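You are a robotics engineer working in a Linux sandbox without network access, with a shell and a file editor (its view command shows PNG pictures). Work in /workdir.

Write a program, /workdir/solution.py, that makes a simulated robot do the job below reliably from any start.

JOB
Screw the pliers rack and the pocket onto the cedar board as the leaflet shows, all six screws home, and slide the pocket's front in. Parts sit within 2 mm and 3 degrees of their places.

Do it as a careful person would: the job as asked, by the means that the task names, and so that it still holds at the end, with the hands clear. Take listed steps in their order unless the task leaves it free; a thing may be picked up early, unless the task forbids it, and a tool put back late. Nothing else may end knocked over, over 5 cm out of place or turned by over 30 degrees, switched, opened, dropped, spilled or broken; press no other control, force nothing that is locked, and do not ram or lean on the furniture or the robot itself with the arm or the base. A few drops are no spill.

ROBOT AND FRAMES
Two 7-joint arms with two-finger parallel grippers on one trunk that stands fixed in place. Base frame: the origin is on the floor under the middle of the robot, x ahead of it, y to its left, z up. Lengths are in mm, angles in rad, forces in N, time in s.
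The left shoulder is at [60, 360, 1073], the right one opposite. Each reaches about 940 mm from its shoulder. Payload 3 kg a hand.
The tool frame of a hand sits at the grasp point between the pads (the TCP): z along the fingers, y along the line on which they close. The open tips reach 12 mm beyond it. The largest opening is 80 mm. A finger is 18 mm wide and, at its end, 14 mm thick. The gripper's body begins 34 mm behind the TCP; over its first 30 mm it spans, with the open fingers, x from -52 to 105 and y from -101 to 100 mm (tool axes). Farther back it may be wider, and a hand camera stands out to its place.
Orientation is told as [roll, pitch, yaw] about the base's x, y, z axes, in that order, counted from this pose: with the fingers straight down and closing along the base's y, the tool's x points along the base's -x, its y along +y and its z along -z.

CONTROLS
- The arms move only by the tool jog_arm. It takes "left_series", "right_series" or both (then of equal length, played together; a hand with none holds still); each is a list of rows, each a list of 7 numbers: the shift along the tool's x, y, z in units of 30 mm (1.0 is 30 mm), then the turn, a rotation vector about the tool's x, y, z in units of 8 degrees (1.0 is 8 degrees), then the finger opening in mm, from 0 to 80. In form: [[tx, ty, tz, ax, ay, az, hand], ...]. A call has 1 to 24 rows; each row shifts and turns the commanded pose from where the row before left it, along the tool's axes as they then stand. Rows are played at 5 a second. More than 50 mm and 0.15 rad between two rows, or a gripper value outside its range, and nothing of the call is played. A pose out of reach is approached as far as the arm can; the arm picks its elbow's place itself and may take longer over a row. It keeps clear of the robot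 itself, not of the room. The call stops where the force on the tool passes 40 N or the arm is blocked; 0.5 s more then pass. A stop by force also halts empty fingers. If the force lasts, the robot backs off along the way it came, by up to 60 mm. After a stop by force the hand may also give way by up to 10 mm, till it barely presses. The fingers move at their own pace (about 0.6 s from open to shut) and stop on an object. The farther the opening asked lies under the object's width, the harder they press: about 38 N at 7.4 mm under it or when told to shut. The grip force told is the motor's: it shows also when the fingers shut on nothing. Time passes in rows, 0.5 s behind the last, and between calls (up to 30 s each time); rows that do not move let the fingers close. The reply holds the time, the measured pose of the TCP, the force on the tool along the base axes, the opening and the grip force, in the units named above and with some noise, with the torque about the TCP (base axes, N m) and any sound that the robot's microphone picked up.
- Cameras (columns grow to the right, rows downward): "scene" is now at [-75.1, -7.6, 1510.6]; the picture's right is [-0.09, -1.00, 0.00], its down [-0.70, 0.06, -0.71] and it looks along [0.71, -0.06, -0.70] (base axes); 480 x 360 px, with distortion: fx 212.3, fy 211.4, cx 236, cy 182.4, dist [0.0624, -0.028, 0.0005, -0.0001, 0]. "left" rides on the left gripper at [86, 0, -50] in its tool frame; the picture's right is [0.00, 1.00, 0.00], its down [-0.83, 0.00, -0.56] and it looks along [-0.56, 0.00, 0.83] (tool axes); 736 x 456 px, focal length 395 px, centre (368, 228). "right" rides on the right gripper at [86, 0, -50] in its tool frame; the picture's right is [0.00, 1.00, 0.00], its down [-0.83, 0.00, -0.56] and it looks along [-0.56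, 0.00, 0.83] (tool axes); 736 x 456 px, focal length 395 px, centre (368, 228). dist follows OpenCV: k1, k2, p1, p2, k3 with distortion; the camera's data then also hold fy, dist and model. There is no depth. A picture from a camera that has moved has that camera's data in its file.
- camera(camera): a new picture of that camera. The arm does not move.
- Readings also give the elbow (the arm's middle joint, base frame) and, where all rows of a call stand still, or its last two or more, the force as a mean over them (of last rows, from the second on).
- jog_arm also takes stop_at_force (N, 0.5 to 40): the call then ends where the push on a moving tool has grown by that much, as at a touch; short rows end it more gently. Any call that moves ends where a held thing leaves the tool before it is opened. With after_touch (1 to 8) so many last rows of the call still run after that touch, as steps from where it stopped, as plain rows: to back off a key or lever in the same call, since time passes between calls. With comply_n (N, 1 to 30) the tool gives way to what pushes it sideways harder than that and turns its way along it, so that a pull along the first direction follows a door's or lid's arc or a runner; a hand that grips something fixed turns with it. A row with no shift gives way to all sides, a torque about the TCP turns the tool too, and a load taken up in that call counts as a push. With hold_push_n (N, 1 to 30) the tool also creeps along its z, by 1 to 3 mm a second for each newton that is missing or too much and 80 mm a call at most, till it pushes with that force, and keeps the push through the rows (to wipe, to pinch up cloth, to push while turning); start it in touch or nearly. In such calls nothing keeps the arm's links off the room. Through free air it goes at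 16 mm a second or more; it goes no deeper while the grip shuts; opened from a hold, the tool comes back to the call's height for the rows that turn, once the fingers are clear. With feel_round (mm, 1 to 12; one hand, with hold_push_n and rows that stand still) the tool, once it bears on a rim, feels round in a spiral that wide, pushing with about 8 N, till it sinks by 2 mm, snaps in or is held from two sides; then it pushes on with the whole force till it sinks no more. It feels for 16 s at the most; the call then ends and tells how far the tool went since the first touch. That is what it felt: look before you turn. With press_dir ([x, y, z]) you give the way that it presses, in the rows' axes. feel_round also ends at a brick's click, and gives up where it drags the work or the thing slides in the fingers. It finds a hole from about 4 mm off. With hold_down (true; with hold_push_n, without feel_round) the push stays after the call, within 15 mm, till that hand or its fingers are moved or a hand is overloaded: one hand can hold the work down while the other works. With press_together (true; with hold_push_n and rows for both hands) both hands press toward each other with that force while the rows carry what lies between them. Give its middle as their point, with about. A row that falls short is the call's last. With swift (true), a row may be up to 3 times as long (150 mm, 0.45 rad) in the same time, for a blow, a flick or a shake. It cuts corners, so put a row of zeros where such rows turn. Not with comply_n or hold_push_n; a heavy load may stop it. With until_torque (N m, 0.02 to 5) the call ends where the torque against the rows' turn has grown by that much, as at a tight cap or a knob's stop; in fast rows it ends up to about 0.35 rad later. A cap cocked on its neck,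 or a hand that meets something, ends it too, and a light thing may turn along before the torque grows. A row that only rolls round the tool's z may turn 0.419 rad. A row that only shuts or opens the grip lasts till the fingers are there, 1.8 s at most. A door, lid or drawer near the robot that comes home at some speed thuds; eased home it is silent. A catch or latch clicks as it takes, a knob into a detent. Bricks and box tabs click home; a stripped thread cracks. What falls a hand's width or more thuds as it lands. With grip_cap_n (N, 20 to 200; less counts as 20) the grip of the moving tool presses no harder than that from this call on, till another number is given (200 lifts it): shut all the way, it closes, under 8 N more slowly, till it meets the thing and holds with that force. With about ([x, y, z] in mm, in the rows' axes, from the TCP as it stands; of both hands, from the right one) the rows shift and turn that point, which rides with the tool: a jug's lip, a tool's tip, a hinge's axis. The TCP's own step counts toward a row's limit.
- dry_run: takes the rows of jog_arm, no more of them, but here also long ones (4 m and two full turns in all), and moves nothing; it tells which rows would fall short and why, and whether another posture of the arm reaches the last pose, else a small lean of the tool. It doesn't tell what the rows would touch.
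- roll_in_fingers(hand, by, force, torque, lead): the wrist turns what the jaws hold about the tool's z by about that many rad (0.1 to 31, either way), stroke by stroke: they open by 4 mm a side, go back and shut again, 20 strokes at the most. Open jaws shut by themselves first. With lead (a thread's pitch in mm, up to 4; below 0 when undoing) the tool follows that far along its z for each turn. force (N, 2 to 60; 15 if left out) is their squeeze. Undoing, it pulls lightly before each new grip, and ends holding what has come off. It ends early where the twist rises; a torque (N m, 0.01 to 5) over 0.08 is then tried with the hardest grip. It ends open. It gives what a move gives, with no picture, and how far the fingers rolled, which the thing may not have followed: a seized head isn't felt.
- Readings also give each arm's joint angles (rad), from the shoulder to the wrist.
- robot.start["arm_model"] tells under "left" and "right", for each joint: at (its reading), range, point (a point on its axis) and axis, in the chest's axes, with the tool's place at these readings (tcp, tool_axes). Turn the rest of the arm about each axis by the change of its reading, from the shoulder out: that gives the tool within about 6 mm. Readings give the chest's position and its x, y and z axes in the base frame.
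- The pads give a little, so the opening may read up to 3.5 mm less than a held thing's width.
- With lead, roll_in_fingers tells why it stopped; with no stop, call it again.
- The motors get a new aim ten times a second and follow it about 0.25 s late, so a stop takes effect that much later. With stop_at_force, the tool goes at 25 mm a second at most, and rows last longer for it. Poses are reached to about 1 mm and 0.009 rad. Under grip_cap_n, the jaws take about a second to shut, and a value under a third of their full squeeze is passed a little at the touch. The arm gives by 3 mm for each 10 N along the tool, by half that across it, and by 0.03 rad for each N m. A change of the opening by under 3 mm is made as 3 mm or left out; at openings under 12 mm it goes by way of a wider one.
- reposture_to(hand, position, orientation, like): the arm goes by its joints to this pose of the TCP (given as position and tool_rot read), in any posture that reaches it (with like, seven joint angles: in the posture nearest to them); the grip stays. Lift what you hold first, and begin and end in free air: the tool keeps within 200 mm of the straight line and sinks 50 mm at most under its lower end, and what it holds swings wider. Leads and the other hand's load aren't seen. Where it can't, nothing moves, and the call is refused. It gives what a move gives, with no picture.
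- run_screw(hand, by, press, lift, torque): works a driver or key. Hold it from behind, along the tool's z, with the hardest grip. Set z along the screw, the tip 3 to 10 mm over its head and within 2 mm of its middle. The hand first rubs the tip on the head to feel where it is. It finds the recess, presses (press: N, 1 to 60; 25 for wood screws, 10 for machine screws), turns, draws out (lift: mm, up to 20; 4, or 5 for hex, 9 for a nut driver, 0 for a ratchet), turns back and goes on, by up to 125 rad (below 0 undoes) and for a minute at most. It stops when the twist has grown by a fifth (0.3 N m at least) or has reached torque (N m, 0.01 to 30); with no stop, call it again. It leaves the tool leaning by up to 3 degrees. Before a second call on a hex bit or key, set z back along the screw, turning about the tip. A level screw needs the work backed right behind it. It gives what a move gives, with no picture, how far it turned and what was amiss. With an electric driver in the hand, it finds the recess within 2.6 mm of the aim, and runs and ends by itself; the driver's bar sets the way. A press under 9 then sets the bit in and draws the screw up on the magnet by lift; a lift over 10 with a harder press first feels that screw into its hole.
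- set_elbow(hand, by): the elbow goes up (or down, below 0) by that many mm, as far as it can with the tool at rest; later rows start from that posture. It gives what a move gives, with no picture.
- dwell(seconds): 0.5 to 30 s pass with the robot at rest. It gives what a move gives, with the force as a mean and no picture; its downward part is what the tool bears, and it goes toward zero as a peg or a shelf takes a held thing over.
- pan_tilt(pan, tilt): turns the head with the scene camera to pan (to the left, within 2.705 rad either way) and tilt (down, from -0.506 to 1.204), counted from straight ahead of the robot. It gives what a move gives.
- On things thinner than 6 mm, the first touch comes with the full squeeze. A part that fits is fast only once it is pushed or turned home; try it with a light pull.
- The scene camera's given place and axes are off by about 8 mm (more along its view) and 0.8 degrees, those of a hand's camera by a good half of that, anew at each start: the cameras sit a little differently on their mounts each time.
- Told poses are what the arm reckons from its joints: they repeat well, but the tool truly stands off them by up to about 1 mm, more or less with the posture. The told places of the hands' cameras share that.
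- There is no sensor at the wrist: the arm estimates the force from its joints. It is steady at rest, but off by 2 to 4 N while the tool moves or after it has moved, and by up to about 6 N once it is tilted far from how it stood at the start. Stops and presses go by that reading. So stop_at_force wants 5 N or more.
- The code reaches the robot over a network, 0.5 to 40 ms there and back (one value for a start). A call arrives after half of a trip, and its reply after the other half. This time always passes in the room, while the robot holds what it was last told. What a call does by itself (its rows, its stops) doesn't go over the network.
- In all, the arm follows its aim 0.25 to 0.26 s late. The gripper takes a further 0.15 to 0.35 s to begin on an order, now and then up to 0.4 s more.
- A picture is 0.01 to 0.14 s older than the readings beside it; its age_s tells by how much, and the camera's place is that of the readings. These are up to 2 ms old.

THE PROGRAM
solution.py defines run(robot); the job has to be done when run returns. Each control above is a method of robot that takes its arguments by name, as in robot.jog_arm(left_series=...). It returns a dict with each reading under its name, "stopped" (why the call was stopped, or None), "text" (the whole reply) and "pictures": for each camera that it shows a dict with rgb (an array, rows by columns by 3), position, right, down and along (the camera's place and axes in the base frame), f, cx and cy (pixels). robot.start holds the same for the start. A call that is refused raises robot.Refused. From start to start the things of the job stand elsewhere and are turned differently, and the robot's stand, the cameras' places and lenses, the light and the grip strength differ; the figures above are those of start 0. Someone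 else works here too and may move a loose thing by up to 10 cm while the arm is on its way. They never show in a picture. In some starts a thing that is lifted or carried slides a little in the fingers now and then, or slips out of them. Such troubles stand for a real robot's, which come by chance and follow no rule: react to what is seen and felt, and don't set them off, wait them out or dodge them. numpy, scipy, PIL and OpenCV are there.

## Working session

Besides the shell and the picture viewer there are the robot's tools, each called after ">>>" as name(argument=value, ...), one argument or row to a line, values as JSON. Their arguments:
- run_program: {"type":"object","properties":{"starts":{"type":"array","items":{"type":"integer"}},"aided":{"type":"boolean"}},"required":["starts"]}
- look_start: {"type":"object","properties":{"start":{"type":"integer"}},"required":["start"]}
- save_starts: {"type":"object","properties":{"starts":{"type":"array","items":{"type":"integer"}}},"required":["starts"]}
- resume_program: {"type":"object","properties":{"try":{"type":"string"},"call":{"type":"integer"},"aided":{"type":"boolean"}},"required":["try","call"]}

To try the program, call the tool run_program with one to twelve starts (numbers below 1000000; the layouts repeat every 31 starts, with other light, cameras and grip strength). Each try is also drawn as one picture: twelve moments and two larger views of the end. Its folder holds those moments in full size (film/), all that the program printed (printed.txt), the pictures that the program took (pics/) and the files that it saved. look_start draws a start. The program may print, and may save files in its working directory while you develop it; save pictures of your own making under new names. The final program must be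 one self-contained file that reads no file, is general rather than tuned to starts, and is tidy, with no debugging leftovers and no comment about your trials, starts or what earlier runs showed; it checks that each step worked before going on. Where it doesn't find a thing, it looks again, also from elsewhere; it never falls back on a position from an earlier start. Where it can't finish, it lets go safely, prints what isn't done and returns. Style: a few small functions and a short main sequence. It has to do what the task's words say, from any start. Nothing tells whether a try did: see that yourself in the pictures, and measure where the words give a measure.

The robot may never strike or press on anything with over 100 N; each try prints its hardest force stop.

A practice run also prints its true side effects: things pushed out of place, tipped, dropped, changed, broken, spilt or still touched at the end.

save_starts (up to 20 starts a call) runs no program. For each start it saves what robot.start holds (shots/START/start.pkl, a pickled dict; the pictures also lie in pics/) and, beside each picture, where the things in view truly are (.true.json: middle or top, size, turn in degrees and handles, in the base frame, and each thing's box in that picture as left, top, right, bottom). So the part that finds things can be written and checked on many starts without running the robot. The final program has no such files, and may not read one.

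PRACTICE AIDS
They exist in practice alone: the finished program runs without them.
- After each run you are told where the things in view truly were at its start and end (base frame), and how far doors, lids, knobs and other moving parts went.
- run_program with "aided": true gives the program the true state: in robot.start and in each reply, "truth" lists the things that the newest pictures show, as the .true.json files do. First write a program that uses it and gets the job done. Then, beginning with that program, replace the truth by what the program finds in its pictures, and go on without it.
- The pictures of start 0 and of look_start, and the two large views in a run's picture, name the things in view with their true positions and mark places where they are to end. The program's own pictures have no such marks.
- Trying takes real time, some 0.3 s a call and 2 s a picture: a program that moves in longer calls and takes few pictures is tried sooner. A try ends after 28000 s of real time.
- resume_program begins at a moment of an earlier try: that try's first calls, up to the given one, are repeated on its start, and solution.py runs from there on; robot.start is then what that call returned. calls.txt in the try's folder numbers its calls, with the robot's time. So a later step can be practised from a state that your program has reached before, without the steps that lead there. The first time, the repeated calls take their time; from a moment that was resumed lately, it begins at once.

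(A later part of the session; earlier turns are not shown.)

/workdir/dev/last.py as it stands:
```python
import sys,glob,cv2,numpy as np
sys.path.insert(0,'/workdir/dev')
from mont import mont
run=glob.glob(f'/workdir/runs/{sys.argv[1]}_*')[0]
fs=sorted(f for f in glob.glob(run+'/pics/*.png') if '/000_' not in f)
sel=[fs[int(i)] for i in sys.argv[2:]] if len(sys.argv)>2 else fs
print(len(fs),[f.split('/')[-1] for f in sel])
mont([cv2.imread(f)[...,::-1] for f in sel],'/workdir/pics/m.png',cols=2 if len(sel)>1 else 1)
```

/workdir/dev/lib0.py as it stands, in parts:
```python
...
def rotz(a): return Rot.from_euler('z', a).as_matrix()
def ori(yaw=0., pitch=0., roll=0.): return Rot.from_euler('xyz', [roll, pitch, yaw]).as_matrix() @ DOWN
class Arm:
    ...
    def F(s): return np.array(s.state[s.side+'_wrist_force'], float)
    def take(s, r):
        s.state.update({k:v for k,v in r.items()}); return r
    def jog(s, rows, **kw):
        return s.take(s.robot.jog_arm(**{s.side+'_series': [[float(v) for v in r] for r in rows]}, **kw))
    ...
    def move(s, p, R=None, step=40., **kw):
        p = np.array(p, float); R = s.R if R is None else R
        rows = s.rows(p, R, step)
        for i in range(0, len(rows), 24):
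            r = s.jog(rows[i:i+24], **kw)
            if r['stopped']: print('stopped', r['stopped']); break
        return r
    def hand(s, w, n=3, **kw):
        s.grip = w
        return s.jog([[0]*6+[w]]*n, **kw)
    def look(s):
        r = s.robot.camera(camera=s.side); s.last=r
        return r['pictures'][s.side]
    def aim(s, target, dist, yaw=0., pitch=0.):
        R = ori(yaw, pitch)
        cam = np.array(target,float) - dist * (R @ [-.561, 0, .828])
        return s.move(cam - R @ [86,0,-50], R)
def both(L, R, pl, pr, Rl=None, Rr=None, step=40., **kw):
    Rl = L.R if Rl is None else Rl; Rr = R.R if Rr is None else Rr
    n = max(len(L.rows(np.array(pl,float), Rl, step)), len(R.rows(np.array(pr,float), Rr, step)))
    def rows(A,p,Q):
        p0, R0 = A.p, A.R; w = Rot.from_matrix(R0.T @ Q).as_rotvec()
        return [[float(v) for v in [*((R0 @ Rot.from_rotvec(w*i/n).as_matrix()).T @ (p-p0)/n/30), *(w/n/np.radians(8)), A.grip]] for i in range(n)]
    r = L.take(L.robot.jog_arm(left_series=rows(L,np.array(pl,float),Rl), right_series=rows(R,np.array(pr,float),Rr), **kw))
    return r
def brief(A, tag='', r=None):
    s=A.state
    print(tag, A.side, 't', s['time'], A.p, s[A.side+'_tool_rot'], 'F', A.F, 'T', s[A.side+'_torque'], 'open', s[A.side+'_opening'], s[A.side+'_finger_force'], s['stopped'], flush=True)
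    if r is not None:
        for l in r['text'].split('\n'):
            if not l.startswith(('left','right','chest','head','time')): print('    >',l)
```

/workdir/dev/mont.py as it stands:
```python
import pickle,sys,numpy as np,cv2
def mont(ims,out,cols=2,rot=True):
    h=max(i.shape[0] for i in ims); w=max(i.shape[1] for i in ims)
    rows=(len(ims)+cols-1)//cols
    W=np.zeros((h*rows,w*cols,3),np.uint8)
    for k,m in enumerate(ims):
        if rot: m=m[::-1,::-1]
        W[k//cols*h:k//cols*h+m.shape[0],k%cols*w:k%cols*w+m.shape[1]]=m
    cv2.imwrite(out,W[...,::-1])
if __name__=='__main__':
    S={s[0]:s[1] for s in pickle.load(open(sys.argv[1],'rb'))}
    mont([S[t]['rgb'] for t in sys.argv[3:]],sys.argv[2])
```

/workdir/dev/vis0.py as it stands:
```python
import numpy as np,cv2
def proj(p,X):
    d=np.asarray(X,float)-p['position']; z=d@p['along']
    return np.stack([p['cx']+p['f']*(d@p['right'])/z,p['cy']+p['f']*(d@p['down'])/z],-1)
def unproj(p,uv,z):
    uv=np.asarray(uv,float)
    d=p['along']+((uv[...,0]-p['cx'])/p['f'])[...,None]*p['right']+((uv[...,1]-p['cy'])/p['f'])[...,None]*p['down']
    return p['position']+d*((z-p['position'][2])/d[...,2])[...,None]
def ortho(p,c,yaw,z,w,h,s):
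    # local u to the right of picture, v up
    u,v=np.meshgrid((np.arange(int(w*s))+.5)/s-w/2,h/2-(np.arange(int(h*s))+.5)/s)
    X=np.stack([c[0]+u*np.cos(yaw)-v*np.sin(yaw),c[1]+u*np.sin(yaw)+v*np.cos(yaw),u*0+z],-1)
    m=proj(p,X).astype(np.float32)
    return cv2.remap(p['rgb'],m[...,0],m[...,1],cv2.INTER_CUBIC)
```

>>> resume_program(
  try="runs/007_start21",
  call=37,
)

```text
start 21: the program ran to its end; ended at 206 s after 60 calls; force stops 0; side effects: hb tools power is still touched; picture: runs/008_start21/film.png
truly, at the start (base frame, mm): cedar board middle [753.0, -1.0, 749.0], turned -96.0 degrees; walnut spacer middle [668.0, 253.0, 750.0], turned -160.0 degrees; walnut spacer middle [676.0, 326.0, 750.0], turned -153.0 degrees; pliers bar middle [603.0, 72.0, 747.0], turned -92.0 degrees; grooved cherry block middle [758.0, 256.0, 750.0], turned 168.0 degrees; grooved cherry block middle [882.0, 304.0, 750.0], turned 10.0 degrees; pocket front middle [907.0, 388.0, 750.0], turned -67.0 degrees; wood screw middle [568.0, -206.0, 761.0], turned -56.0 degrees; wood screw middle [585.0, -230.0, 761.0], turned -56.0 degrees; wood screw middle [602.0, -255.0, 761.0], turned -56.0 degrees; wood screw middle [593.0, -189.0, 761.0], turned -56.0 degrees; wood screw middle [610.0, -214.0, 761.0], turned -56.0 degrees; wood screw middle [627.0, -238.0, 761.0], turned -56.0 degrees; electric cross screwdriver middle [741.0, -307.0, 899.0], turned -83.0 degrees; way bar (green end pushed in: it drives in; red: o middle [737.0, -308.0, 848.0], slid to 5.0 (shut -5.0, open 5.0); cross screwdriver middle [752.0, -390.0, 841.0], turned -83.0 degrees
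truly, at the end (base frame, mm): cedar board middle [718.0, -5.0, 749.0], turned -97.0 degrees; walnut spacer middle [668.0, 253.0, 750.0], turned -160.0 degrees; walnut spacer middle [676.0, 326.0, 750.0], turned -153.0 degrees; pliers bar middle [603.0, 72.0, 747.0], turned -92.0 degrees; grooved cherry block middle [710.0, -71.0, 766.0], turned 174.0 degrees; grooved cherry block middle [882.0, 304.0, 750.0], turned 10.0 degrees; pocket front middle [907.0, 388.0, 750.0], turned -67.0 degrees; wood screw middle [568.0, -206.0, 761.0], turned -56.0 degrees; wood screw middle [585.0, -230.0, 761.0], turned -56.0 degrees; wood screw middle [602.0, -255.0, 761.0], turned -56.0 degrees; wood screw middle [593.0, -189.0, 761.0], turned -56.0 degrees; wood screw middle [609.0, -214.0, 761.0], turned -56.0 degrees; wood screw middle [627.0, -238.0, 761.0], turned -56.0 degrees; electric cross screwdriver middle [610.0, -219.0, 965.0], turned -92.0 degrees; way bar (green end pushed in: it drives in; red: o middle [607.0, -217.0, 915.0], slid to 5.0 (shut -5.0, open 5.0); electric cross screwdriver shaft middle [613.0, -216.0, 862.0], turned to 0.0 degrees (shut 0.0, open 360.0)
truly, parts that move: way bar (green end pushed in: it drives in; red: o slides from -5 (shut) to 5 (open) mm: 5 at the start, 5 to 5 on the way, 5 at the end; electric cross screwdriver shaft turns from 0 (shut) to 360 (open) degrees: 0 at the start, 0 to 0 on the way, 0 at the end
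[650.2 200.3 900.3] [0.0, -0.002, 0.3]
[650.5 200.6 900.3] [0.0, -0.002, 0.3]
[650.3 201.3 900.3] [0.0, -0.002, 0.3]
[650.5 201.1 900.5] [0.0, -0.002, 0.3]
[650.2 201.8 900.3] [0.0, -0.002, 0.3]
[650.1 201.5 900.6] [0.0, -0.002, 0.3]
[649.8 202.2 900.2] [0.0, -0.002, 0.3]
[649.7 202.1 900.2] [0.0, -0.002, 0.3]
[649.7 202.1 900.3] [0.0, -0.002, 0.3]
[649.7 202.1 900.2] [0.0, -0.002, 0.3]
[648.6 202.  900.2] [0.0, -0.002, 0.3]
[648.7 202.1 900.1] [0.0, -0.002, 0.3]
[647.7 200.8 900. ] [0.0, -0.002, 0.3]
[647.7 200.8 900.1] [0.0, -0.002, 0.3]
[647.7 200.8 900. ] [0.0, -0.002, 0.3]
[647.7 200.8 900. ] [0.0, -0.002, 0.3]
[647.7 200.8 900. ] [0.0, -0.002, 0.3]
[647.8 200.8 900. ] [0.0, -0.002, 0.291]
[647.8 200.8 900. ] [0.0, -0.002, 0.291]
[647.8 200.8 900. ] [0.0, -0.002, 0.291]
[647.8 200.8 900. ] [0.0, -0.002, 0.291]
[647.9 201.6 900. ] [0.0, -0.002, 0.286]
[648.  201.6 899.9] [0.0, -0.002, 0.286]
[648.2 201.6 899.9] [0.0, -0.002, 0.283]
[648.4 201.7 899.9] [0.0, -0.002, 0.277]
[647.9 201.4 900.5] [0.0, -0.002, 0.281]
[648.5 200.7 900.1] [0.0, -0.002, 0.274]
[648.5 200.9 900.2] [0.0, -0.002, 0.272]
[648.5 200.9 900.2] [0.0, -0.002, 0.272]
[648.5 200.9 900.2] [0.0, -0.002, 0.272]
[648.6 201.  900. ] [0.004, 0.007, 0.272]
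[648.7 200.9 900.2] [0.004, 0.007, 0.272]
[648.7 200.9 900.2] [0.004, 0.007, 0.272]
grip left t 83.1 [758.1 256.8 758.5] [-0.007, 0.002, -0.206] F [-0.2  0.7 -1. ] T [0.11, -0.11, -0.05] open 25.5 32.1 None
stopped stopped in row 6 (left hand): the force on the tool changed by as much as was asked; the commanded pose now lies on the row's line, as far along as the tool got
touch left t 88.5 [712.3 -67.1 774.8] [0.002, 0.0, -0.115] F [-0.2 -0.1 -1.4] T [0.13, 0.01, 0.08] open 25.5 31.9 stopped in row 6 (left hand): the force on the tool changed by as much as was asked; the commanded pose now lies on the row's line, as far along as the tool got
feel left t 105.7 [710.3 -70.3 772.9] [0.0, -0.005, -0.093] F [5.1 2.3 6.4] T [0.03, 0.29, -0.28] open 25.5 32.5 None
    > the left tool went since the first touch: [-1.6, -2.8, -1.7]
pick right t 204.8 [ 609.1 -219.6  976. ] [0.024, -0.017, -0.028] F [-1.4 -0.4 -2.9] T [0.21, -0.36, 0.11] open 42.2 32.2 the bit has found no recess
    > turned: 0.0
    > stopped: the bit has found no recess
```

```bash
cd /workdir; ls runs; tail -8 runs/008_start21/calls.txt; python3 dev/last.py 008 -9 -5 -3 -2
```

```text
002_start1
004_start0
005_start0
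006_start21
007_start21
008_start21
90 112.0 s jog_arm
91 114.3 s jog_arm
92 114.3 s camera
93 204.8 s run_screw
94 204.8 s camera
95 205.9 s jog_arm
96 205.9 s camera
97 205.9 s camera
11 ['094_left.png', '105_left.png', '113_left.png', '115_left.png']
```

View /workdir/pics/m.png

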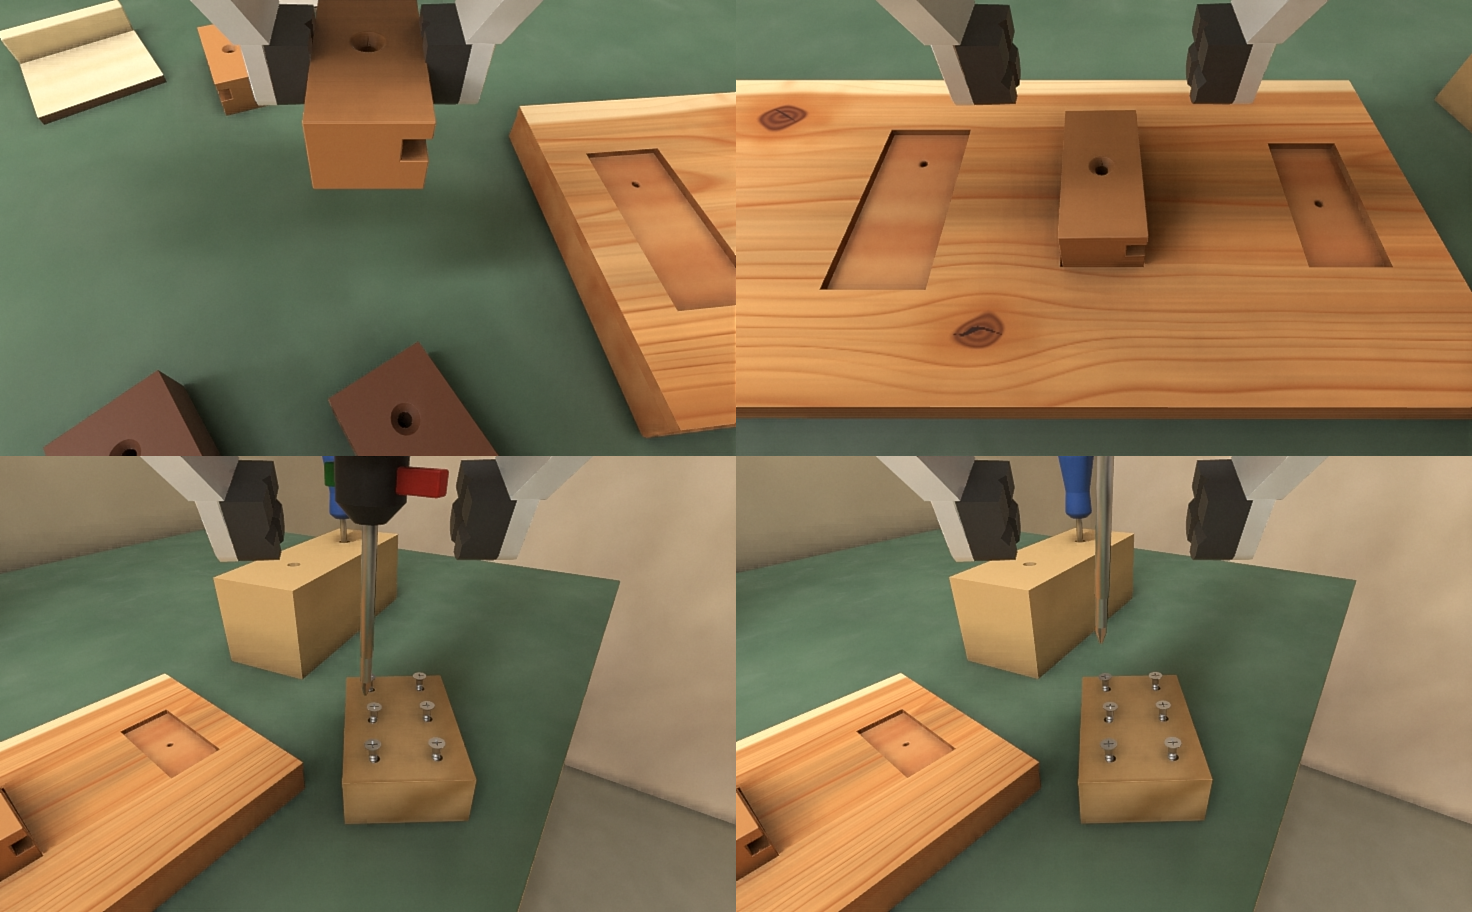

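```bash
cd /workdir; cat >> dev/vis0.py <<'E'
import json
from scipy.spatial.transform import Rotation as Rot
def load(f):
    p={k:(np.array(v) if isinstance(v,list) else v) for k,v in json.load(open(f[:-4]+'.json')).items()}
    p['rgb']=cv2.imread(f)[...,::-1].copy(); return p
def fix(p,x):
    x=np.asarray(x,float)
    M=np.array([p['right'],p['down'],p['along']]).T
    M2=M@Rot.from_rotvec(x[3:6]/200).as_matrix()
    q=dict(p); q.update(position=p['position']+M@x[:3],right=M2[:,0],down=M2[:,1],along=M2[:,2],cx=p['cx']-.5,cy=p['cy']-.5); return q
def ray(p,uv):
    d=p['along']+(uv[0]-p['cx'])/p['f']*p['right']+(uv[1]-p['cy'])/p['f']*p['down']; return p['position'],d/np.linalg.norm(d)
def tri(rays):
    A=sum(np.eye(3)-np.outer(d,d) for o,d in rays); b=sum((np.eye(3)-np.outer(d,d))@o for o,d in rays)
    X=np.linalg.solve(A,b); return X,[np.linalg.norm(np.cross(X-o,d)) for o,d in rays]
C21={'right':[-2.08,1.7,0.09,-0.48,-0.52,-1.24],'left':[0.75,0.66,-4.17,-0.53,-0.88,0.91]}
E
ls runs/008_start21/pics | tail -4; python3 - <<'E'
import sys; sys.path.insert(0,'/workdir/dev')
from vis0 import *; from mont import mont
l=load('runs/008_start21/pics/115_left.png'); r=load('runs/008_start21/pics/116_right.png')
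a=l['rgb'][190:310,320:440]; b=r['rgb'][50:170,320:440]
mont([cv2.resize(x,None,fx=5,fy=5,interpolation=cv2.INTER_CUBIC) for x in (a,b)],'pics/m.png',rot=False)
E
```

```text
115_left.json
115_left.png
116_right.json
116_right.png
```

View /workdir/pics/m.png

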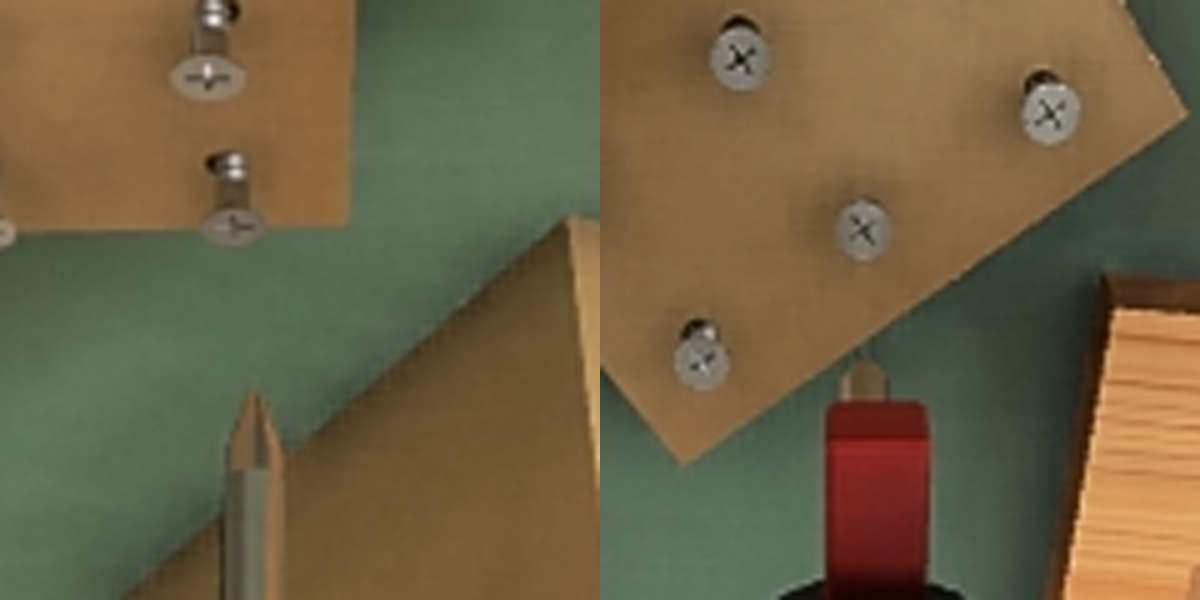

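```bash
cd /workdir; python3 - <<'E'
import sys; sys.path.insert(0,'/workdir/dev')
from vis0 import *
l=fix(load('runs/008_start21/pics/115_left.png'),C21['left']); r0=load('runs/008_start21/pics/116_right.png'); r=fix(r0,C21['right'])
L=lambda x,y:(320+x/5-.5,190+y/5-.5); Rr=lambda x,y:(320+(x-600)/5-.5,50+y/5-.5)
tip,e=tri([ray(l,L(254,392)),ray(r,Rr(862,345))]); print('tip',tip,e)
print('screw',tri([ray(l,L(208,77)),ray(r,Rr(863,229))]), unproj(r,Rr(863,229),777.3))
print('screw',tri([ray(l,L(234,227)),ray(r,Rr(702,362))]), unproj(r,Rr(702,362),777.3))
M=np.array([r0['right'],r0['down'],r0['along']]).T
a=np.arctan2(.5613,.8277); N=np.array([[0,1,0],[-np.cos(a),0,-np.sin(a)],[-np.sin(a),0,np.cos(a)]]).T
R=M@N.T; tcp=r0['position']-R@[86,0,-50]; print(tcp,R.T@(tip-tcp))
E
```

```text
tip [ 613.24576176 -215.68782563  812.57595571] [np.float64(0.6104210162393459), np.float64(0.6104210162392493)]
screw (array([ 608.48251343, -214.84356774,  777.21339965]), [np.float64(0.35226317755492786), np.float64(0.35226317755493497)]) [ 608.80543459 -214.73174367  777.3       ]
screw (array([ 626.89145771, -238.69127445,  777.44946245]), [np.float64(0.382890562249532), np.float64(0.38289056224925866)]) [ 627.33081903 -238.57728891  777.3       ]
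[ 608.99998592 -220.19903256 1007.97459645] [-1.39648739e-01 -1.19531314e-01  1.95493815e+02]
```

```bash
cd /workdir; cat dev/lib0.py > solution.py; cat >> solution.py <<'E'
def run(robot):
    st = dict(robot.start); st.update(robot.dwell(seconds=.5)); L = Arm(robot,'left',st); R = Arm(robot,'right',st); R.grip=0; L.grip=45
    brief(R,'start')
    R.move([608.6,-214.8,777+195.5+5],ori(0),step=15); R.move([608.6,-214.8,777+195.5+5],ori(0)); brief(R,'over'); L.look()
    for i in range(9):
        r=R.jog([[0,0,1.2/30,0,0,0,0],[0]*7]); brief(R,'down',r)
        if R.F[2]>3: break
    L.look()
    for i in range(6):
        r=R.jog([[0,0,0,0,0,1,0]]*2,hold_push_n=5); brief(R,'turn',r)
    L.look()
    R.move(R.p+[0,0,35],step=5); L.look(); R.look()
E
```

```text
(no output)
```

>>> resume_program(
  try="runs/008_start21",
  call=92,
)

```text
start 21: the program ran to its end; ended at 128 s after 20 calls; force stops 0; side effects: hb tools power is still touched; picture: runs/009_start21/film.png
truly, at the start (base frame, mm): cedar board middle [753.0, -1.0, 749.0], turned -96.0 degrees; walnut spacer middle [668.0, 253.0, 750.0], turned -160.0 degrees; walnut spacer middle [676.0, 326.0, 750.0], turned -153.0 degrees; pliers bar middle [603.0, 72.0, 747.0], turned -92.0 degrees; grooved cherry block middle [758.0, 256.0, 750.0], turned 168.0 degrees; grooved cherry block middle [882.0, 304.0, 750.0], turned 10.0 degrees; pocket front middle [907.0, 388.0, 750.0], turned -67.0 degrees; wood screw middle [568.0, -206.0, 761.0], turned -56.0 degrees; wood screw middle [585.0, -230.0, 761.0], turned -56.0 degrees; wood screw middle [602.0, -255.0, 761.0], turned -56.0 degrees; wood screw middle [593.0, -189.0, 761.0], turned -56.0 degrees; wood screw middle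 [610.0, -214.0, 761.0], turned -56.0 degrees; wood screw middle [627.0, -238.0, 761.0], turned -56.0 degrees; electric cross screwdriver middle [741.0, -307.0, 899.0], turned -83.0 degrees; way bar (green end pushed in: it drives in; red: o middle [737.0, -308.0, 848.0], slid to 5.0 (shut -5.0, open 5.0); cross screwdriver middle [752.0, -390.0, 841.0], turned -83.0 degrees
truly, at the end (base frame, mm): cedar board middle [718.0, -5.0, 749.0], turned -97.0 degrees; walnut spacer middle [668.0, 253.0, 750.0], turned -160.0 degrees; walnut spacer middle [676.0, 326.0, 750.0], turned -153.0 degrees; pliers bar middle [603.0, 72.0, 747.0], turned -92.0 degrees; grooved cherry block middle [710.0, -71.0, 766.0], turned 174.0 degrees; grooved cherry block middle [882.0, 304.0, 750.0], turned 10.0 degrees; pocket front middle [907.0, 388.0, 750.0], turned -67.0 degrees; wood screw middle [568.0, -206.0, 761.0], turned -56.0 degrees; wood screw middle [585.0, -231.0, 761.0], turned -56.0 degrees; wood screw middle [602.0, -256.0, 761.0], turned -56.0 degrees; wood screw middle [593.0, -189.0, 761.0], turned -56.0 degrees; wood screw middle [609.0, -214.0, 761.0], turned -49.0 degrees; wood screw middle [627.0, -239.0, 761.0], turned -56.0 degrees; electric cross screwdriver middle [607.0, -214.0, 964.0], turned -124.0 degrees; way bar (green end pushed in: it drives in; red: o middle [603.0, -212.0, 913.0], slid to 5.0 (shut -5.0, open 5.0); electric cross screwdriver shaft middle [608.0, -215.0, 860.0], turned to 0.0 degrees (shut 0.0, open 360.0)
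truly, parts that move: way bar (green end pushed in: it drives in; red: o slides from -5 (shut) to 5 (open) mm: 5 at the start, 5 to 5 on the way, 5 at the end; electric cross screwdriver shaft turns from 0 (shut) to 360 (open) degrees: 0 at the start, 0 to 0 on the way, 0 at the end
start right t 115.4 [ 610.5 -215.7  978.1] [0.007, 0.002, -0.004] F [-0.1 -4.1 -0.4] T [0.47, -0.01, 0.01] open 42.2 32.3 None
over right t 116.8 [ 609.1 -214.6  977.9] [0.002, 0.0, 0.0] F [ 3.3 -6.7 -0.7] T [0.74, 0.07, -0.16] open 42.2 32.3 None
down right t 117.8 [ 608.8 -214.6  977.6] [0.002, 0.002, 0.0] F [ 3.8 -6.2 -0.5] T [0.74, 0.08, -0.16] open 42.2 32.6 None
down right t 118.7 [ 609.2 -214.4  976.4] [0.007, 0.005, -0.002] F [ 3.  -5.1  0.6] T [0.9, 0.13, -0.19] open 42.2 32.5 None
down right t 119.6 [ 609.  -214.3  976.1] [0.007, 0.005, -0.004] F [ 3.4 -5.8  1. ] T [0.97, 0.14, -0.2] open 42.2 31.9 None
down right t 120.5 [ 609.  -214.1  975.2] [0.009, 0.005, -0.004] F [ 2.9 -5.8  2. ] T [1.02, 0.16, -0.24] open 42.2 31.7 None
down right t 121.4 [ 609.2 -214.5  974. ] [0.012, 0.005, -0.004] F [ 1.7 -3.3  3.7] T [0.95, 0.09, -0.14] open 42.2 31.7 None
turn right t 122.4 [ 607.4 -211.9  970.9] [-0.014, -0.003, -0.267] F [-1.   0.1 -3. ] T [0.15, -0.2, 0.17] open 42.2 32.1 None
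turn right t 123.4 [ 607.2 -213.   970.3] [-0.005, -0.005, -0.541] F [-0.1 -1.6  2.1] T [0.16, -0.05, 0.12] open 42.2 31.8 None
turn right t 124.0 [ 606.7 -213.   970.4] [-0.004, -0.007, -0.549] F [ 0.   0.8 -1.3] T [0.13, 0.02, -0.03] open 42.2 31.3 stopped in row 1 (left hand): the arm was blocked (hand on the other arm); the commanded pose is now the measured one
    > stops so far: 1
    > stopped in row 1 (left hand): the arm was blocked (hand on the other arm); the commanded pose is now the measured one
turn right t 124.7 [ 606.4 -213.6  970.2] [0.0, -0.005, -0.569] F [-1.8 -0.7 -2.8] T [0.19, -0.03, 0.31] open 42.2 31.8 None
    > stops so far: 1
turn right t 125.3 [ 606.5 -213.4  970.4] [0.0, -0.006, -0.567] F [-0.9  0.7 -3.1] T [0.1, -0.09, 0.09] open 42.2 32.3 stopped in row 1 (left hand): the arm was blocked (hand on the other arm); the commanded pose is now the measured one
    > stops so far: 2
    > stopped in row 1 (left hand): the arm was blocked (hand on the other arm); the commanded pose is now the measured one
turn right t 126.0 [ 606.4 -213.9  970.4] [0.002, -0.003, -0.589] F [-1.  -1.8 -2.6] T [0.28, -0.18, 0.22] open 42.2 31.7 None
    > stops so far: 2
```

```bash
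cd /workdir; cat dev/lib0.py > solution.py; cat >> solution.py <<'E'
def run(robot):
    st = dict(robot.start); st.update(robot.dwell(seconds=.5)); L = Arm(robot,'left',st); R = Arm(robot,'right',st); R.grip=0; L.grip=80
    L.aim([610,-214,790],300,-1.2,-.5)
    brief(R,'start')
    R.move([608.6,-214.8,777+195.5+5],ori(0),step=15); brief(R,'over'); L.look()
    for i in range(10):
        r=R.jog([[0,0,1.2/30,0,0,0,0],[0]*7]); brief(R,'down')
        if R.F[2]>3: break
    L.look()
    R.move(R.p+[0,0,35],step=5); L.look(); R.look()
    R.move([626.9,-238.7,1007],ori(0),step=15); R.move([626.9,-238.7,978],ori(0),step=15)
    r=R.take(robot.run_screw(hand='right',by=6,press=6,lift=20)); brief(R,'pick',r); L.look()
    R.move(R.p+[0,0,30],step=10); L.look(); R.look()
E
```

```text
(no output)
```

>>> resume_program(
  try="runs/008_start21",
  call=90,
)

```text
start 21: the program ran to its end; ended at 165 s after 22 calls; force stops 0; side effects: hb tools power is still touched; picture: runs/010_start21/film.png
truly, at the start (base frame, mm): cedar board middle [753.0, -1.0, 749.0], turned -96.0 degrees; walnut spacer middle [668.0, 253.0, 750.0], turned -160.0 degrees; walnut spacer middle [676.0, 326.0, 750.0], turned -153.0 degrees; pliers bar middle [603.0, 72.0, 747.0], turned -92.0 degrees; grooved cherry block middle [758.0, 256.0, 750.0], turned 168.0 degrees; grooved cherry block middle [882.0, 304.0, 750.0], turned 10.0 degrees; pocket front middle [907.0, 388.0, 750.0], turned -67.0 degrees; wood screw middle [568.0, -206.0, 761.0], turned -56.0 degrees; wood screw middle [585.0, -230.0, 761.0], turned -56.0 degrees; wood screw middle [602.0, -255.0, 761.0], turned -56.0 degrees; wood screw middle [593.0, -189.0, 761.0], turned -56.0 degrees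; wood screw middle [610.0, -214.0, 761.0], turned -56.0 degrees; wood screw middle [627.0, -238.0, 761.0], turned -56.0 degrees; electric cross screwdriver middle [741.0, -307.0, 899.0], turned -83.0 degrees; way bar (green end pushed in: it drives in; red: o middle [737.0, -308.0, 848.0], slid to 5.0 (shut -5.0, open 5.0); cross screwdriver middle [752.0, -390.0, 841.0], turned -83.0 degrees
truly, at the end (base frame, mm): cedar board middle [718.0, -5.0, 749.0], turned -97.0 degrees; walnut spacer middle [668.0, 253.0, 750.0], turned -160.0 degrees; walnut spacer middle [676.0, 326.0, 750.0], turned -153.0 degrees; pliers bar middle [603.0, 72.0, 747.0], turned -92.0 degrees; grooved cherry block middle [710.0, -71.0, 766.0], turned 174.0 degrees; grooved cherry block middle [882.0, 304.0, 750.0], turned 10.0 degrees; pocket front middle [907.0, 388.0, 750.0], turned -67.0 degrees; wood screw middle [569.0, -205.0, 761.0], turned -56.0 degrees; wood screw middle [586.0, -230.0, 761.0], turned -56.0 degrees; wood screw middle [602.0, -255.0, 761.0], turned -56.0 degrees; wood screw middle [594.0, -188.0, 761.0], turned -56.0 degrees; wood screw middle [611.0, -214.0, 761.0], turned -56.0 degrees; wood screw middle [627.0, -239.0, 811.0], turned 24.0 degrees; electric cross screwdriver middle [626.0, -238.0, 978.0], turned -104.0 degrees; way bar (green end pushed in: it drives in; red: o middle [622.0, -237.0, 927.0], slid to 5.0 (shut -5.0, open 5.0); electric cross screwdriver shaft middle [627.0, -239.0, 874.0], turned to -1043.9 degrees (shut 0.0, open 360.0)
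truly, parts that move: way bar (green end pushed in: it drives in; red: o slides from -5 (shut) to 5 (open) mm: 5 at the start, 5 to 5 on the way, 5 at the end; electric cross screwdriver shaft turns from 0 (shut) to 360 (open) degrees: 0 at the start, -1043.9 to 0 on the way, -1043.9 at the end
start right t 115.7 [ 609.5 -213.9  978.1] [0.003, 0.0, 0.005] F [ 0.3 -0.8 -2.8] T [0.06, 0.03, 0.08] open 42.2 31.8 None
over right t 116.4 [ 608.7 -215.   976.6] [-0.005, 0.002, -0.004] F [ 0.6  0.8 -4.3] T [0.05, 0.01, -0.04] open 42.2 32.3 None
down right t 117.4 [ 608.7 -215.2  975.6] [-0.005, 0.002, -0.004] F [ 1.6 -0.3 -2.8] T [0.18, 0.14, -0.01] open 42.2 31.7 None
down right t 118.3 [ 608.8 -215.1  974.7] [-0.005, 0.002, -0.004] F [ 1.4  0.9 -2.4] T [0.05, 0.2, 0.09] open 42.2 31.6 None
down right t 119.2 [ 608.6 -215.1  973.6] [-0.005, 0.002, -0.004] F [ 0.3 -0.3 -2.2] T [0.17, 0.04, 0.06] open 42.2 32.0 None
down right t 120.1 [ 608.9 -215.4  972.4] [-0.005, 0.002, -0.004] F [ 0.3 -0.5 -1.4] T [0.22, -0.01, 0.07] open 42.2 32.7 None
down right t 121.1 [ 609.3 -215.2  971.1] [-0.005, 0.002, -0.004] F [ 0.6 -0.7 -1.9] T [0.21, -0.09, 0.0] open 42.2 32.1 None
down right t 122.0 [ 609.4 -215.2  970.9] [-0.007, 0.0, -0.004] F [ 0.5 -1.2  0.2] T [0.17, -0.09, 0.0] open 41.8 31.5 None
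down right t 122.9 [ 609.5 -215.3  970.8] [-0.009, -0.002, -0.004] F [ 0.5 -1.5  3.7] T [0.13, -0.13, 0.02] open 41.8 31.7 None
pick right t 163.8 [ 626.4 -237.8  988.1] [-0.004, 0.003, -0.241] F [-0.5  0.6 -5.4] T [0.1, -0.16, 0.07] open 42.2 32.0 None
    > turned: 0.0
```

```bash
cd /workdir; tail -6 runs/010_start21/calls.txt; cat dev/lib0.py > solution.py; cat >> solution.py <<'E'
def run(robot):
    st = dict(robot.start); st.update(robot.dwell(seconds=.5)); L = Arm(robot,'left',st); R = Arm(robot,'right',st); R.grip=0; L.grip=80
    L.move([600,200,950],ori(-1.2,-.5))
    R.move([710,-71,1018],ori(0),step=15); R.look()
    L.aim([710,-71,790],290,-1.3,-.6); 
    R.move([710,-71,1004],ori(0),step=15); brief(R,'over'); L.look()
    r=R.take(robot.run_screw(hand='right',by=125,press=25,lift=15)); brief(R,'drive',r); L.look(); print(r.keys())
    R.move(R.p+[0,0,20],step=10); L.look(); R.look()
    L.move([600,200,950],ori(-1.2,-.5))
    # by hand
    R.move([593.5,-188.5,1007],ori(0),step=25); R.move([593.5,-188.5,978],ori(0),step=15)
    L.aim([610,-214,790],300,-1.2,-.5); L.look()
    r=R.move(R.p-[0,0,12],step=2,stop_at_force=6); brief(R,'touch')
    for i in range(3):
        r=R.jog([[0]*7]*3,hold_push_n=12); brief(R,'press',r)
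    R.move(R.p+[0,0,40],step=5); L.look()
E
```

```text
107 127.1 s jog_arm
108 163.8 s run_screw
109 163.8 s camera
110 164.9 s jog_arm
111 164.9 s camera
112 165.0 s camera
```

>>> resume_program(
  try="runs/010_start21",
  call=112,
)

```text
start 21: the program ran to its end; ended at 212 s after 23 calls; force stops 0; side effects: hb tools power is still touched; picture: runs/011_start21/film.png
truly, at the start (base frame, mm): cedar board middle [753.0, -1.0, 749.0], turned -96.0 degrees; walnut spacer middle [668.0, 253.0, 750.0], turned -160.0 degrees; walnut spacer middle [676.0, 326.0, 750.0], turned -153.0 degrees; pliers bar middle [603.0, 72.0, 747.0], turned -92.0 degrees; grooved cherry block middle [758.0, 256.0, 750.0], turned 168.0 degrees; grooved cherry block middle [882.0, 304.0, 750.0], turned 10.0 degrees; pocket front middle [907.0, 388.0, 750.0], turned -67.0 degrees; wood screw middle [568.0, -206.0, 761.0], turned -56.0 degrees; wood screw middle [585.0, -230.0, 761.0], turned -56.0 degrees; wood screw middle [602.0, -255.0, 761.0], turned -56.0 degrees; wood screw middle [593.0, -189.0, 761.0], turned -56.0 degrees; wood screw middle [610.0, -214.0, 761.0], turned -56.0 degrees; wood screw middle [627.0, -238.0, 761.0], turned -56.0 degrees; electric cross screwdriver middle [741.0, -307.0, 899.0], turned -83.0 degrees; way bar (green end pushed in: it drives in; red: o middle [737.0, -308.0, 848.0], slid to 5.0 (shut -5.0, open 5.0); cross screwdriver middle [752.0, -390.0, 841.0], turned -83.0 degrees
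truly, at the end (base frame, mm): cedar board middle [718.0, -5.0, 749.0], turned -97.0 degrees; walnut spacer middle [668.0, 253.0, 750.0], turned -160.0 degrees; walnut spacer middle [676.0, 326.0, 750.0], turned -153.0 degrees; pliers bar middle [603.0, 72.0, 747.0], turned -92.0 degrees; grooved cherry block middle [710.0, -71.0, 766.0], turned 172.0 degrees; grooved cherry block middle [882.0, 304.0, 750.0], turned 10.0 degrees; pocket front middle [907.0, 388.0, 750.0], turned -67.0 degrees; wood screw middle [568.0, -205.0, 761.0], turned -55.0 degrees; wood screw middle [585.0, -230.0, 761.0], turned -55.0 degrees; wood screw middle [602.0, -255.0, 761.0], turned -55.0 degrees; wood screw middle [591.0, -188.0, 794.0], turned 68.0 degrees; wood screw middle [609.0, -213.0, 761.0], turned -55.0 degrees; wood screw middle [710.0, -70.0, 760.0], turned -155.0 degrees; electric cross screwdriver middle [593.0, -188.0, 961.0], turned -90.0 degrees; way bar (green end pushed in: it drives in; red: o middle [587.0, -188.0, 910.0], slid to 5.0 (shut -5.0, open 5.0); electric cross screwdriver shaft middle [591.0, -188.0, 857.0], turned to -3983.4 degrees (shut 0.0, open 360.0)
truly, parts that move: way bar (green end pushed in: it drives in; red: o slides from -5 (shut) to 5 (open) mm: 5 at the start, 5 to 5 on the way, 5 at the end; electric cross screwdriver shaft turns from 0 (shut) to 360 (open) degrees: 0 at the start, -3983.4 to 0 on the way, -3983.4 at the end
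over right t 173.1 [ 710.5  -72.1 1003.7] [0.002, 0.0, -0.002] F [-0.2  0.3 -2.4] T [0.08, -0.06, 0.13] open 42.2 32.5 None
drive right t 197.4 [711.5 -70.8 969.7] [-0.002, 0.0, 0.012] F [ 0.1  1.1 -5. ] T [0.21, -0.2, 0.15] open 42.2 31.9 the driver has come to a stand: the screw is home, or wants a harder push
    > turned: 0.0
    > stopped: the driver has come to a stand: the screw is home, or wants a harder push
dict_keys(['stopped', 'text', 'time', 'left_position', 'left_tool_rot', 'left_wrist_force', 'left_torque', 'left_opening', 'left_finger_force', 'left_joint angles', 'left_elbow', 'right_position', 'right_tool_rot', 'right_wrist_force', 'right_torque', 'right_opening', 'right_finger_force', 'right_joint angles', 'right_elbow', 'chest position', 'chest axes', 'head pan, tilt', 'turned', 'pictures'])
stopped stopped in row 6 (right hand): the force on the tool changed by as much as was asked; the commanded pose now lies on the row's line, as far along as the tool got
touch right t 206.4 [ 593.9 -188.4  969.6] [0.0, -0.003, -0.004] F [-1.6 -0.6 -1.6] T [0.28, -0.18, 0.07] open 42.2 32.0 stopped in row 6 (right hand): the force on the tool changed by as much as was asked; the commanded pose now lies on the row's line, as far along as the tool got
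press right t 207.5 [ 594.7 -187.7  968.1] [-0.002, -0.005, -0.002] F [-1.6  0.4  7.2] T [0.14, 0.2, 0.19] open 42.2 31.9 None
press right t 208.6 [ 594.7 -187.8  968.1] [-0.002, -0.007, -0.002] F [0.4 0.2 7.4] T [0.2, -0.08, 0.17] open 42.2 31.5 None
press right t 209.7 [ 594.9 -187.8  968. ] [-0.002, -0.01, -0.002] F [-1.5  0.6 11.8] T [0.17, 0.4, 0.21] open 42.2 31.7 None
```

```bash
cd /workdir; python3 dev/last.py 011 -7 -6 -3 -1; cat runs/011_start21/calls.txt | tail -24 | tr '\n' ';'
```

```text
8 ['137_right.png', '141_left.png', '147_right.png', '159_left.png']
112 165.0 s camera;113 166.0 s dwell;114 167.9 s jog_arm;115 171.0 s jog_arm;116 171.1 s camera;117 172.4 s jog_arm;118 173.1 s jog_arm;119 173.1 s camera;120 197.4 s run_screw;121 197.4 s camera;122 198.4 s jog_arm;123 198.4 s camera;124 198.4 s camera;125 199.7 s jog_arm;126 201.7 s jog_arm;127 202.6 s jog_arm;128 204.5 s jog_arm;129 204.5 s camera;130 206.4 s jog_arm;131 207.5 s jog_arm;132 208.6 s jog_arm;133 209.7 s jog_arm;134 211.8 s jog_arm;135 211.8 s camera;
```

View /workdir/pics/m.png

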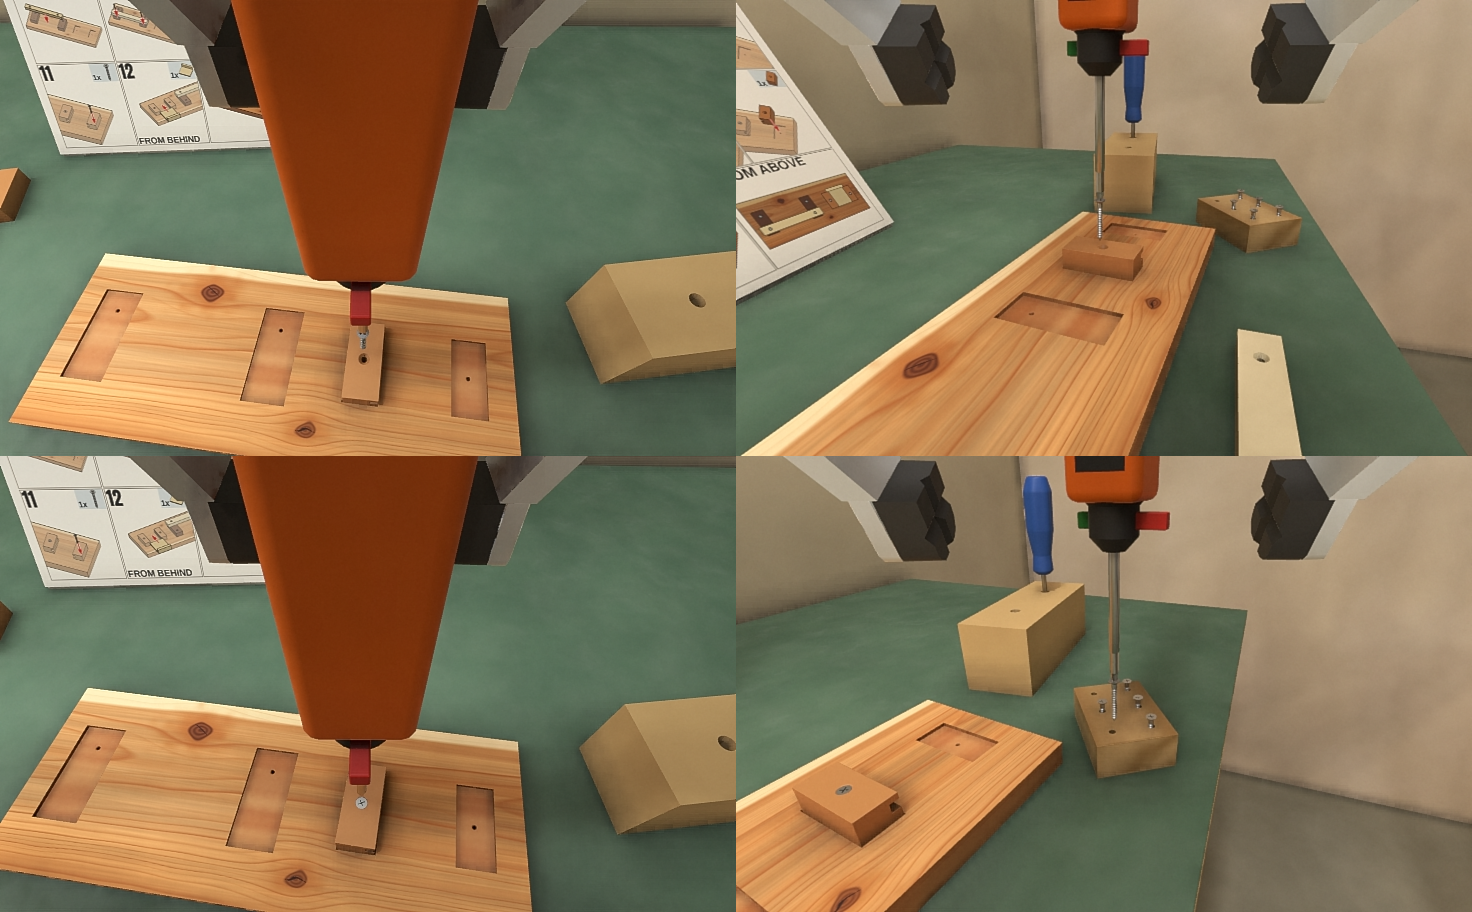

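```bash
cd /workdir
cat dev/lib0.py > solution.py; cat >> solution.py <<'E'
def run(robot):
    st = dict(robot.start); L = Arm(robot,'left',st); R = Arm(robot,'right',st)
    L.hand(0); R.hand(0)
    # bare table right of the board
    for yaw,tilt in [(0,0),(0,.25),(0,.35),(0,.45),(0,.6),(1,.5),(1,.7),(1,.9)]:
        Q=ori(0,-tilt)@rotz(-np.pi*yaw*.999)
        L.move([780,90,860],Q if not yaw or tilt>.5 else ori(-1.5)) if yaw else None
        P=np.array([760,430,850.])
        L.move(P,Q); L.move(P-[0,0,50]); L.move(P-[0,0,110],step=6,stop_at_force=6); brief(L,f'{yaw} {tilt}'); L.move(P)
    print(robot.dry_run(left_series=[[0,0,8,0,0,0,0],[0,0,8,0,0,0,0]]))
    print(robot.dry_run(left_series=[[0,0,1,0,0,0,0]]))
    L.move([700,200,900],ori(-1.5));L.move([700,200,900],ori(0))
    both(L,R,[750,-40,820],[750,-330,820],ori(),ori())
    L.move(L.p-[0,0,60],step=8,stop_at_force=6); R.move(R.p-[0,0,60],step=8,stop_at_force=6)
    r=both(L,R,L.p+[-50,30,0],R.p+[-50,30,0],step=4,hold_push_n=10); brief(L,'drag',r); brief(R)
    both(L,R,L.p+[0,0,100],R.p+[-100,0,100],ori(),ori())
E
sed -i 's/L.move(\[780,90,860\],Q if not yaw or tilt>.5 else ori(-1.5)) if yaw else None/L.move([760,430,860],ori(-1.5)) if tilt==.5 else None/' solution.py
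python3 - <<'E'
import sys; sys.path.insert(0,'/workdir/dev')
from vis0 import *; import pickle
from mont import mont
ims=[]
for s in [0,4,10,17,22,26,27,9]:
    d=pickle.load(open(f'shots/{s}/start.pkl','rb')); p=d['pictures']['scene']
    x,y=np.meshgrid(np.arange(1250,400,-2.5),np.arange(900,-900,-2.5),indexing='ij')
    X=np.stack([x,y,x*0+740],-1).reshape(-1,3)-p['position']
    C=X@np.array([p['right'],p['down'],p['along']]).T
    uv,_=cv2.projectPoints(C,np.zeros(3),np.zeros(3),np.array([[p['f'],0,p['cx']],[0,p['fy'],p['cy']],[0,0,1]]),p['dist'])
    uv=uv.reshape(*x.shape,2).astype(np.float32)
    im=cv2.remap(p['rgb'],uv[...,0],uv[...,1],cv2.INTER_LINEAR)
    im[::40,::4]=255; im[::4,::40]=255
    ims.append(im)
mont(ims,'pics/m.png',rot=False)
E
```

```text
(no output)
```

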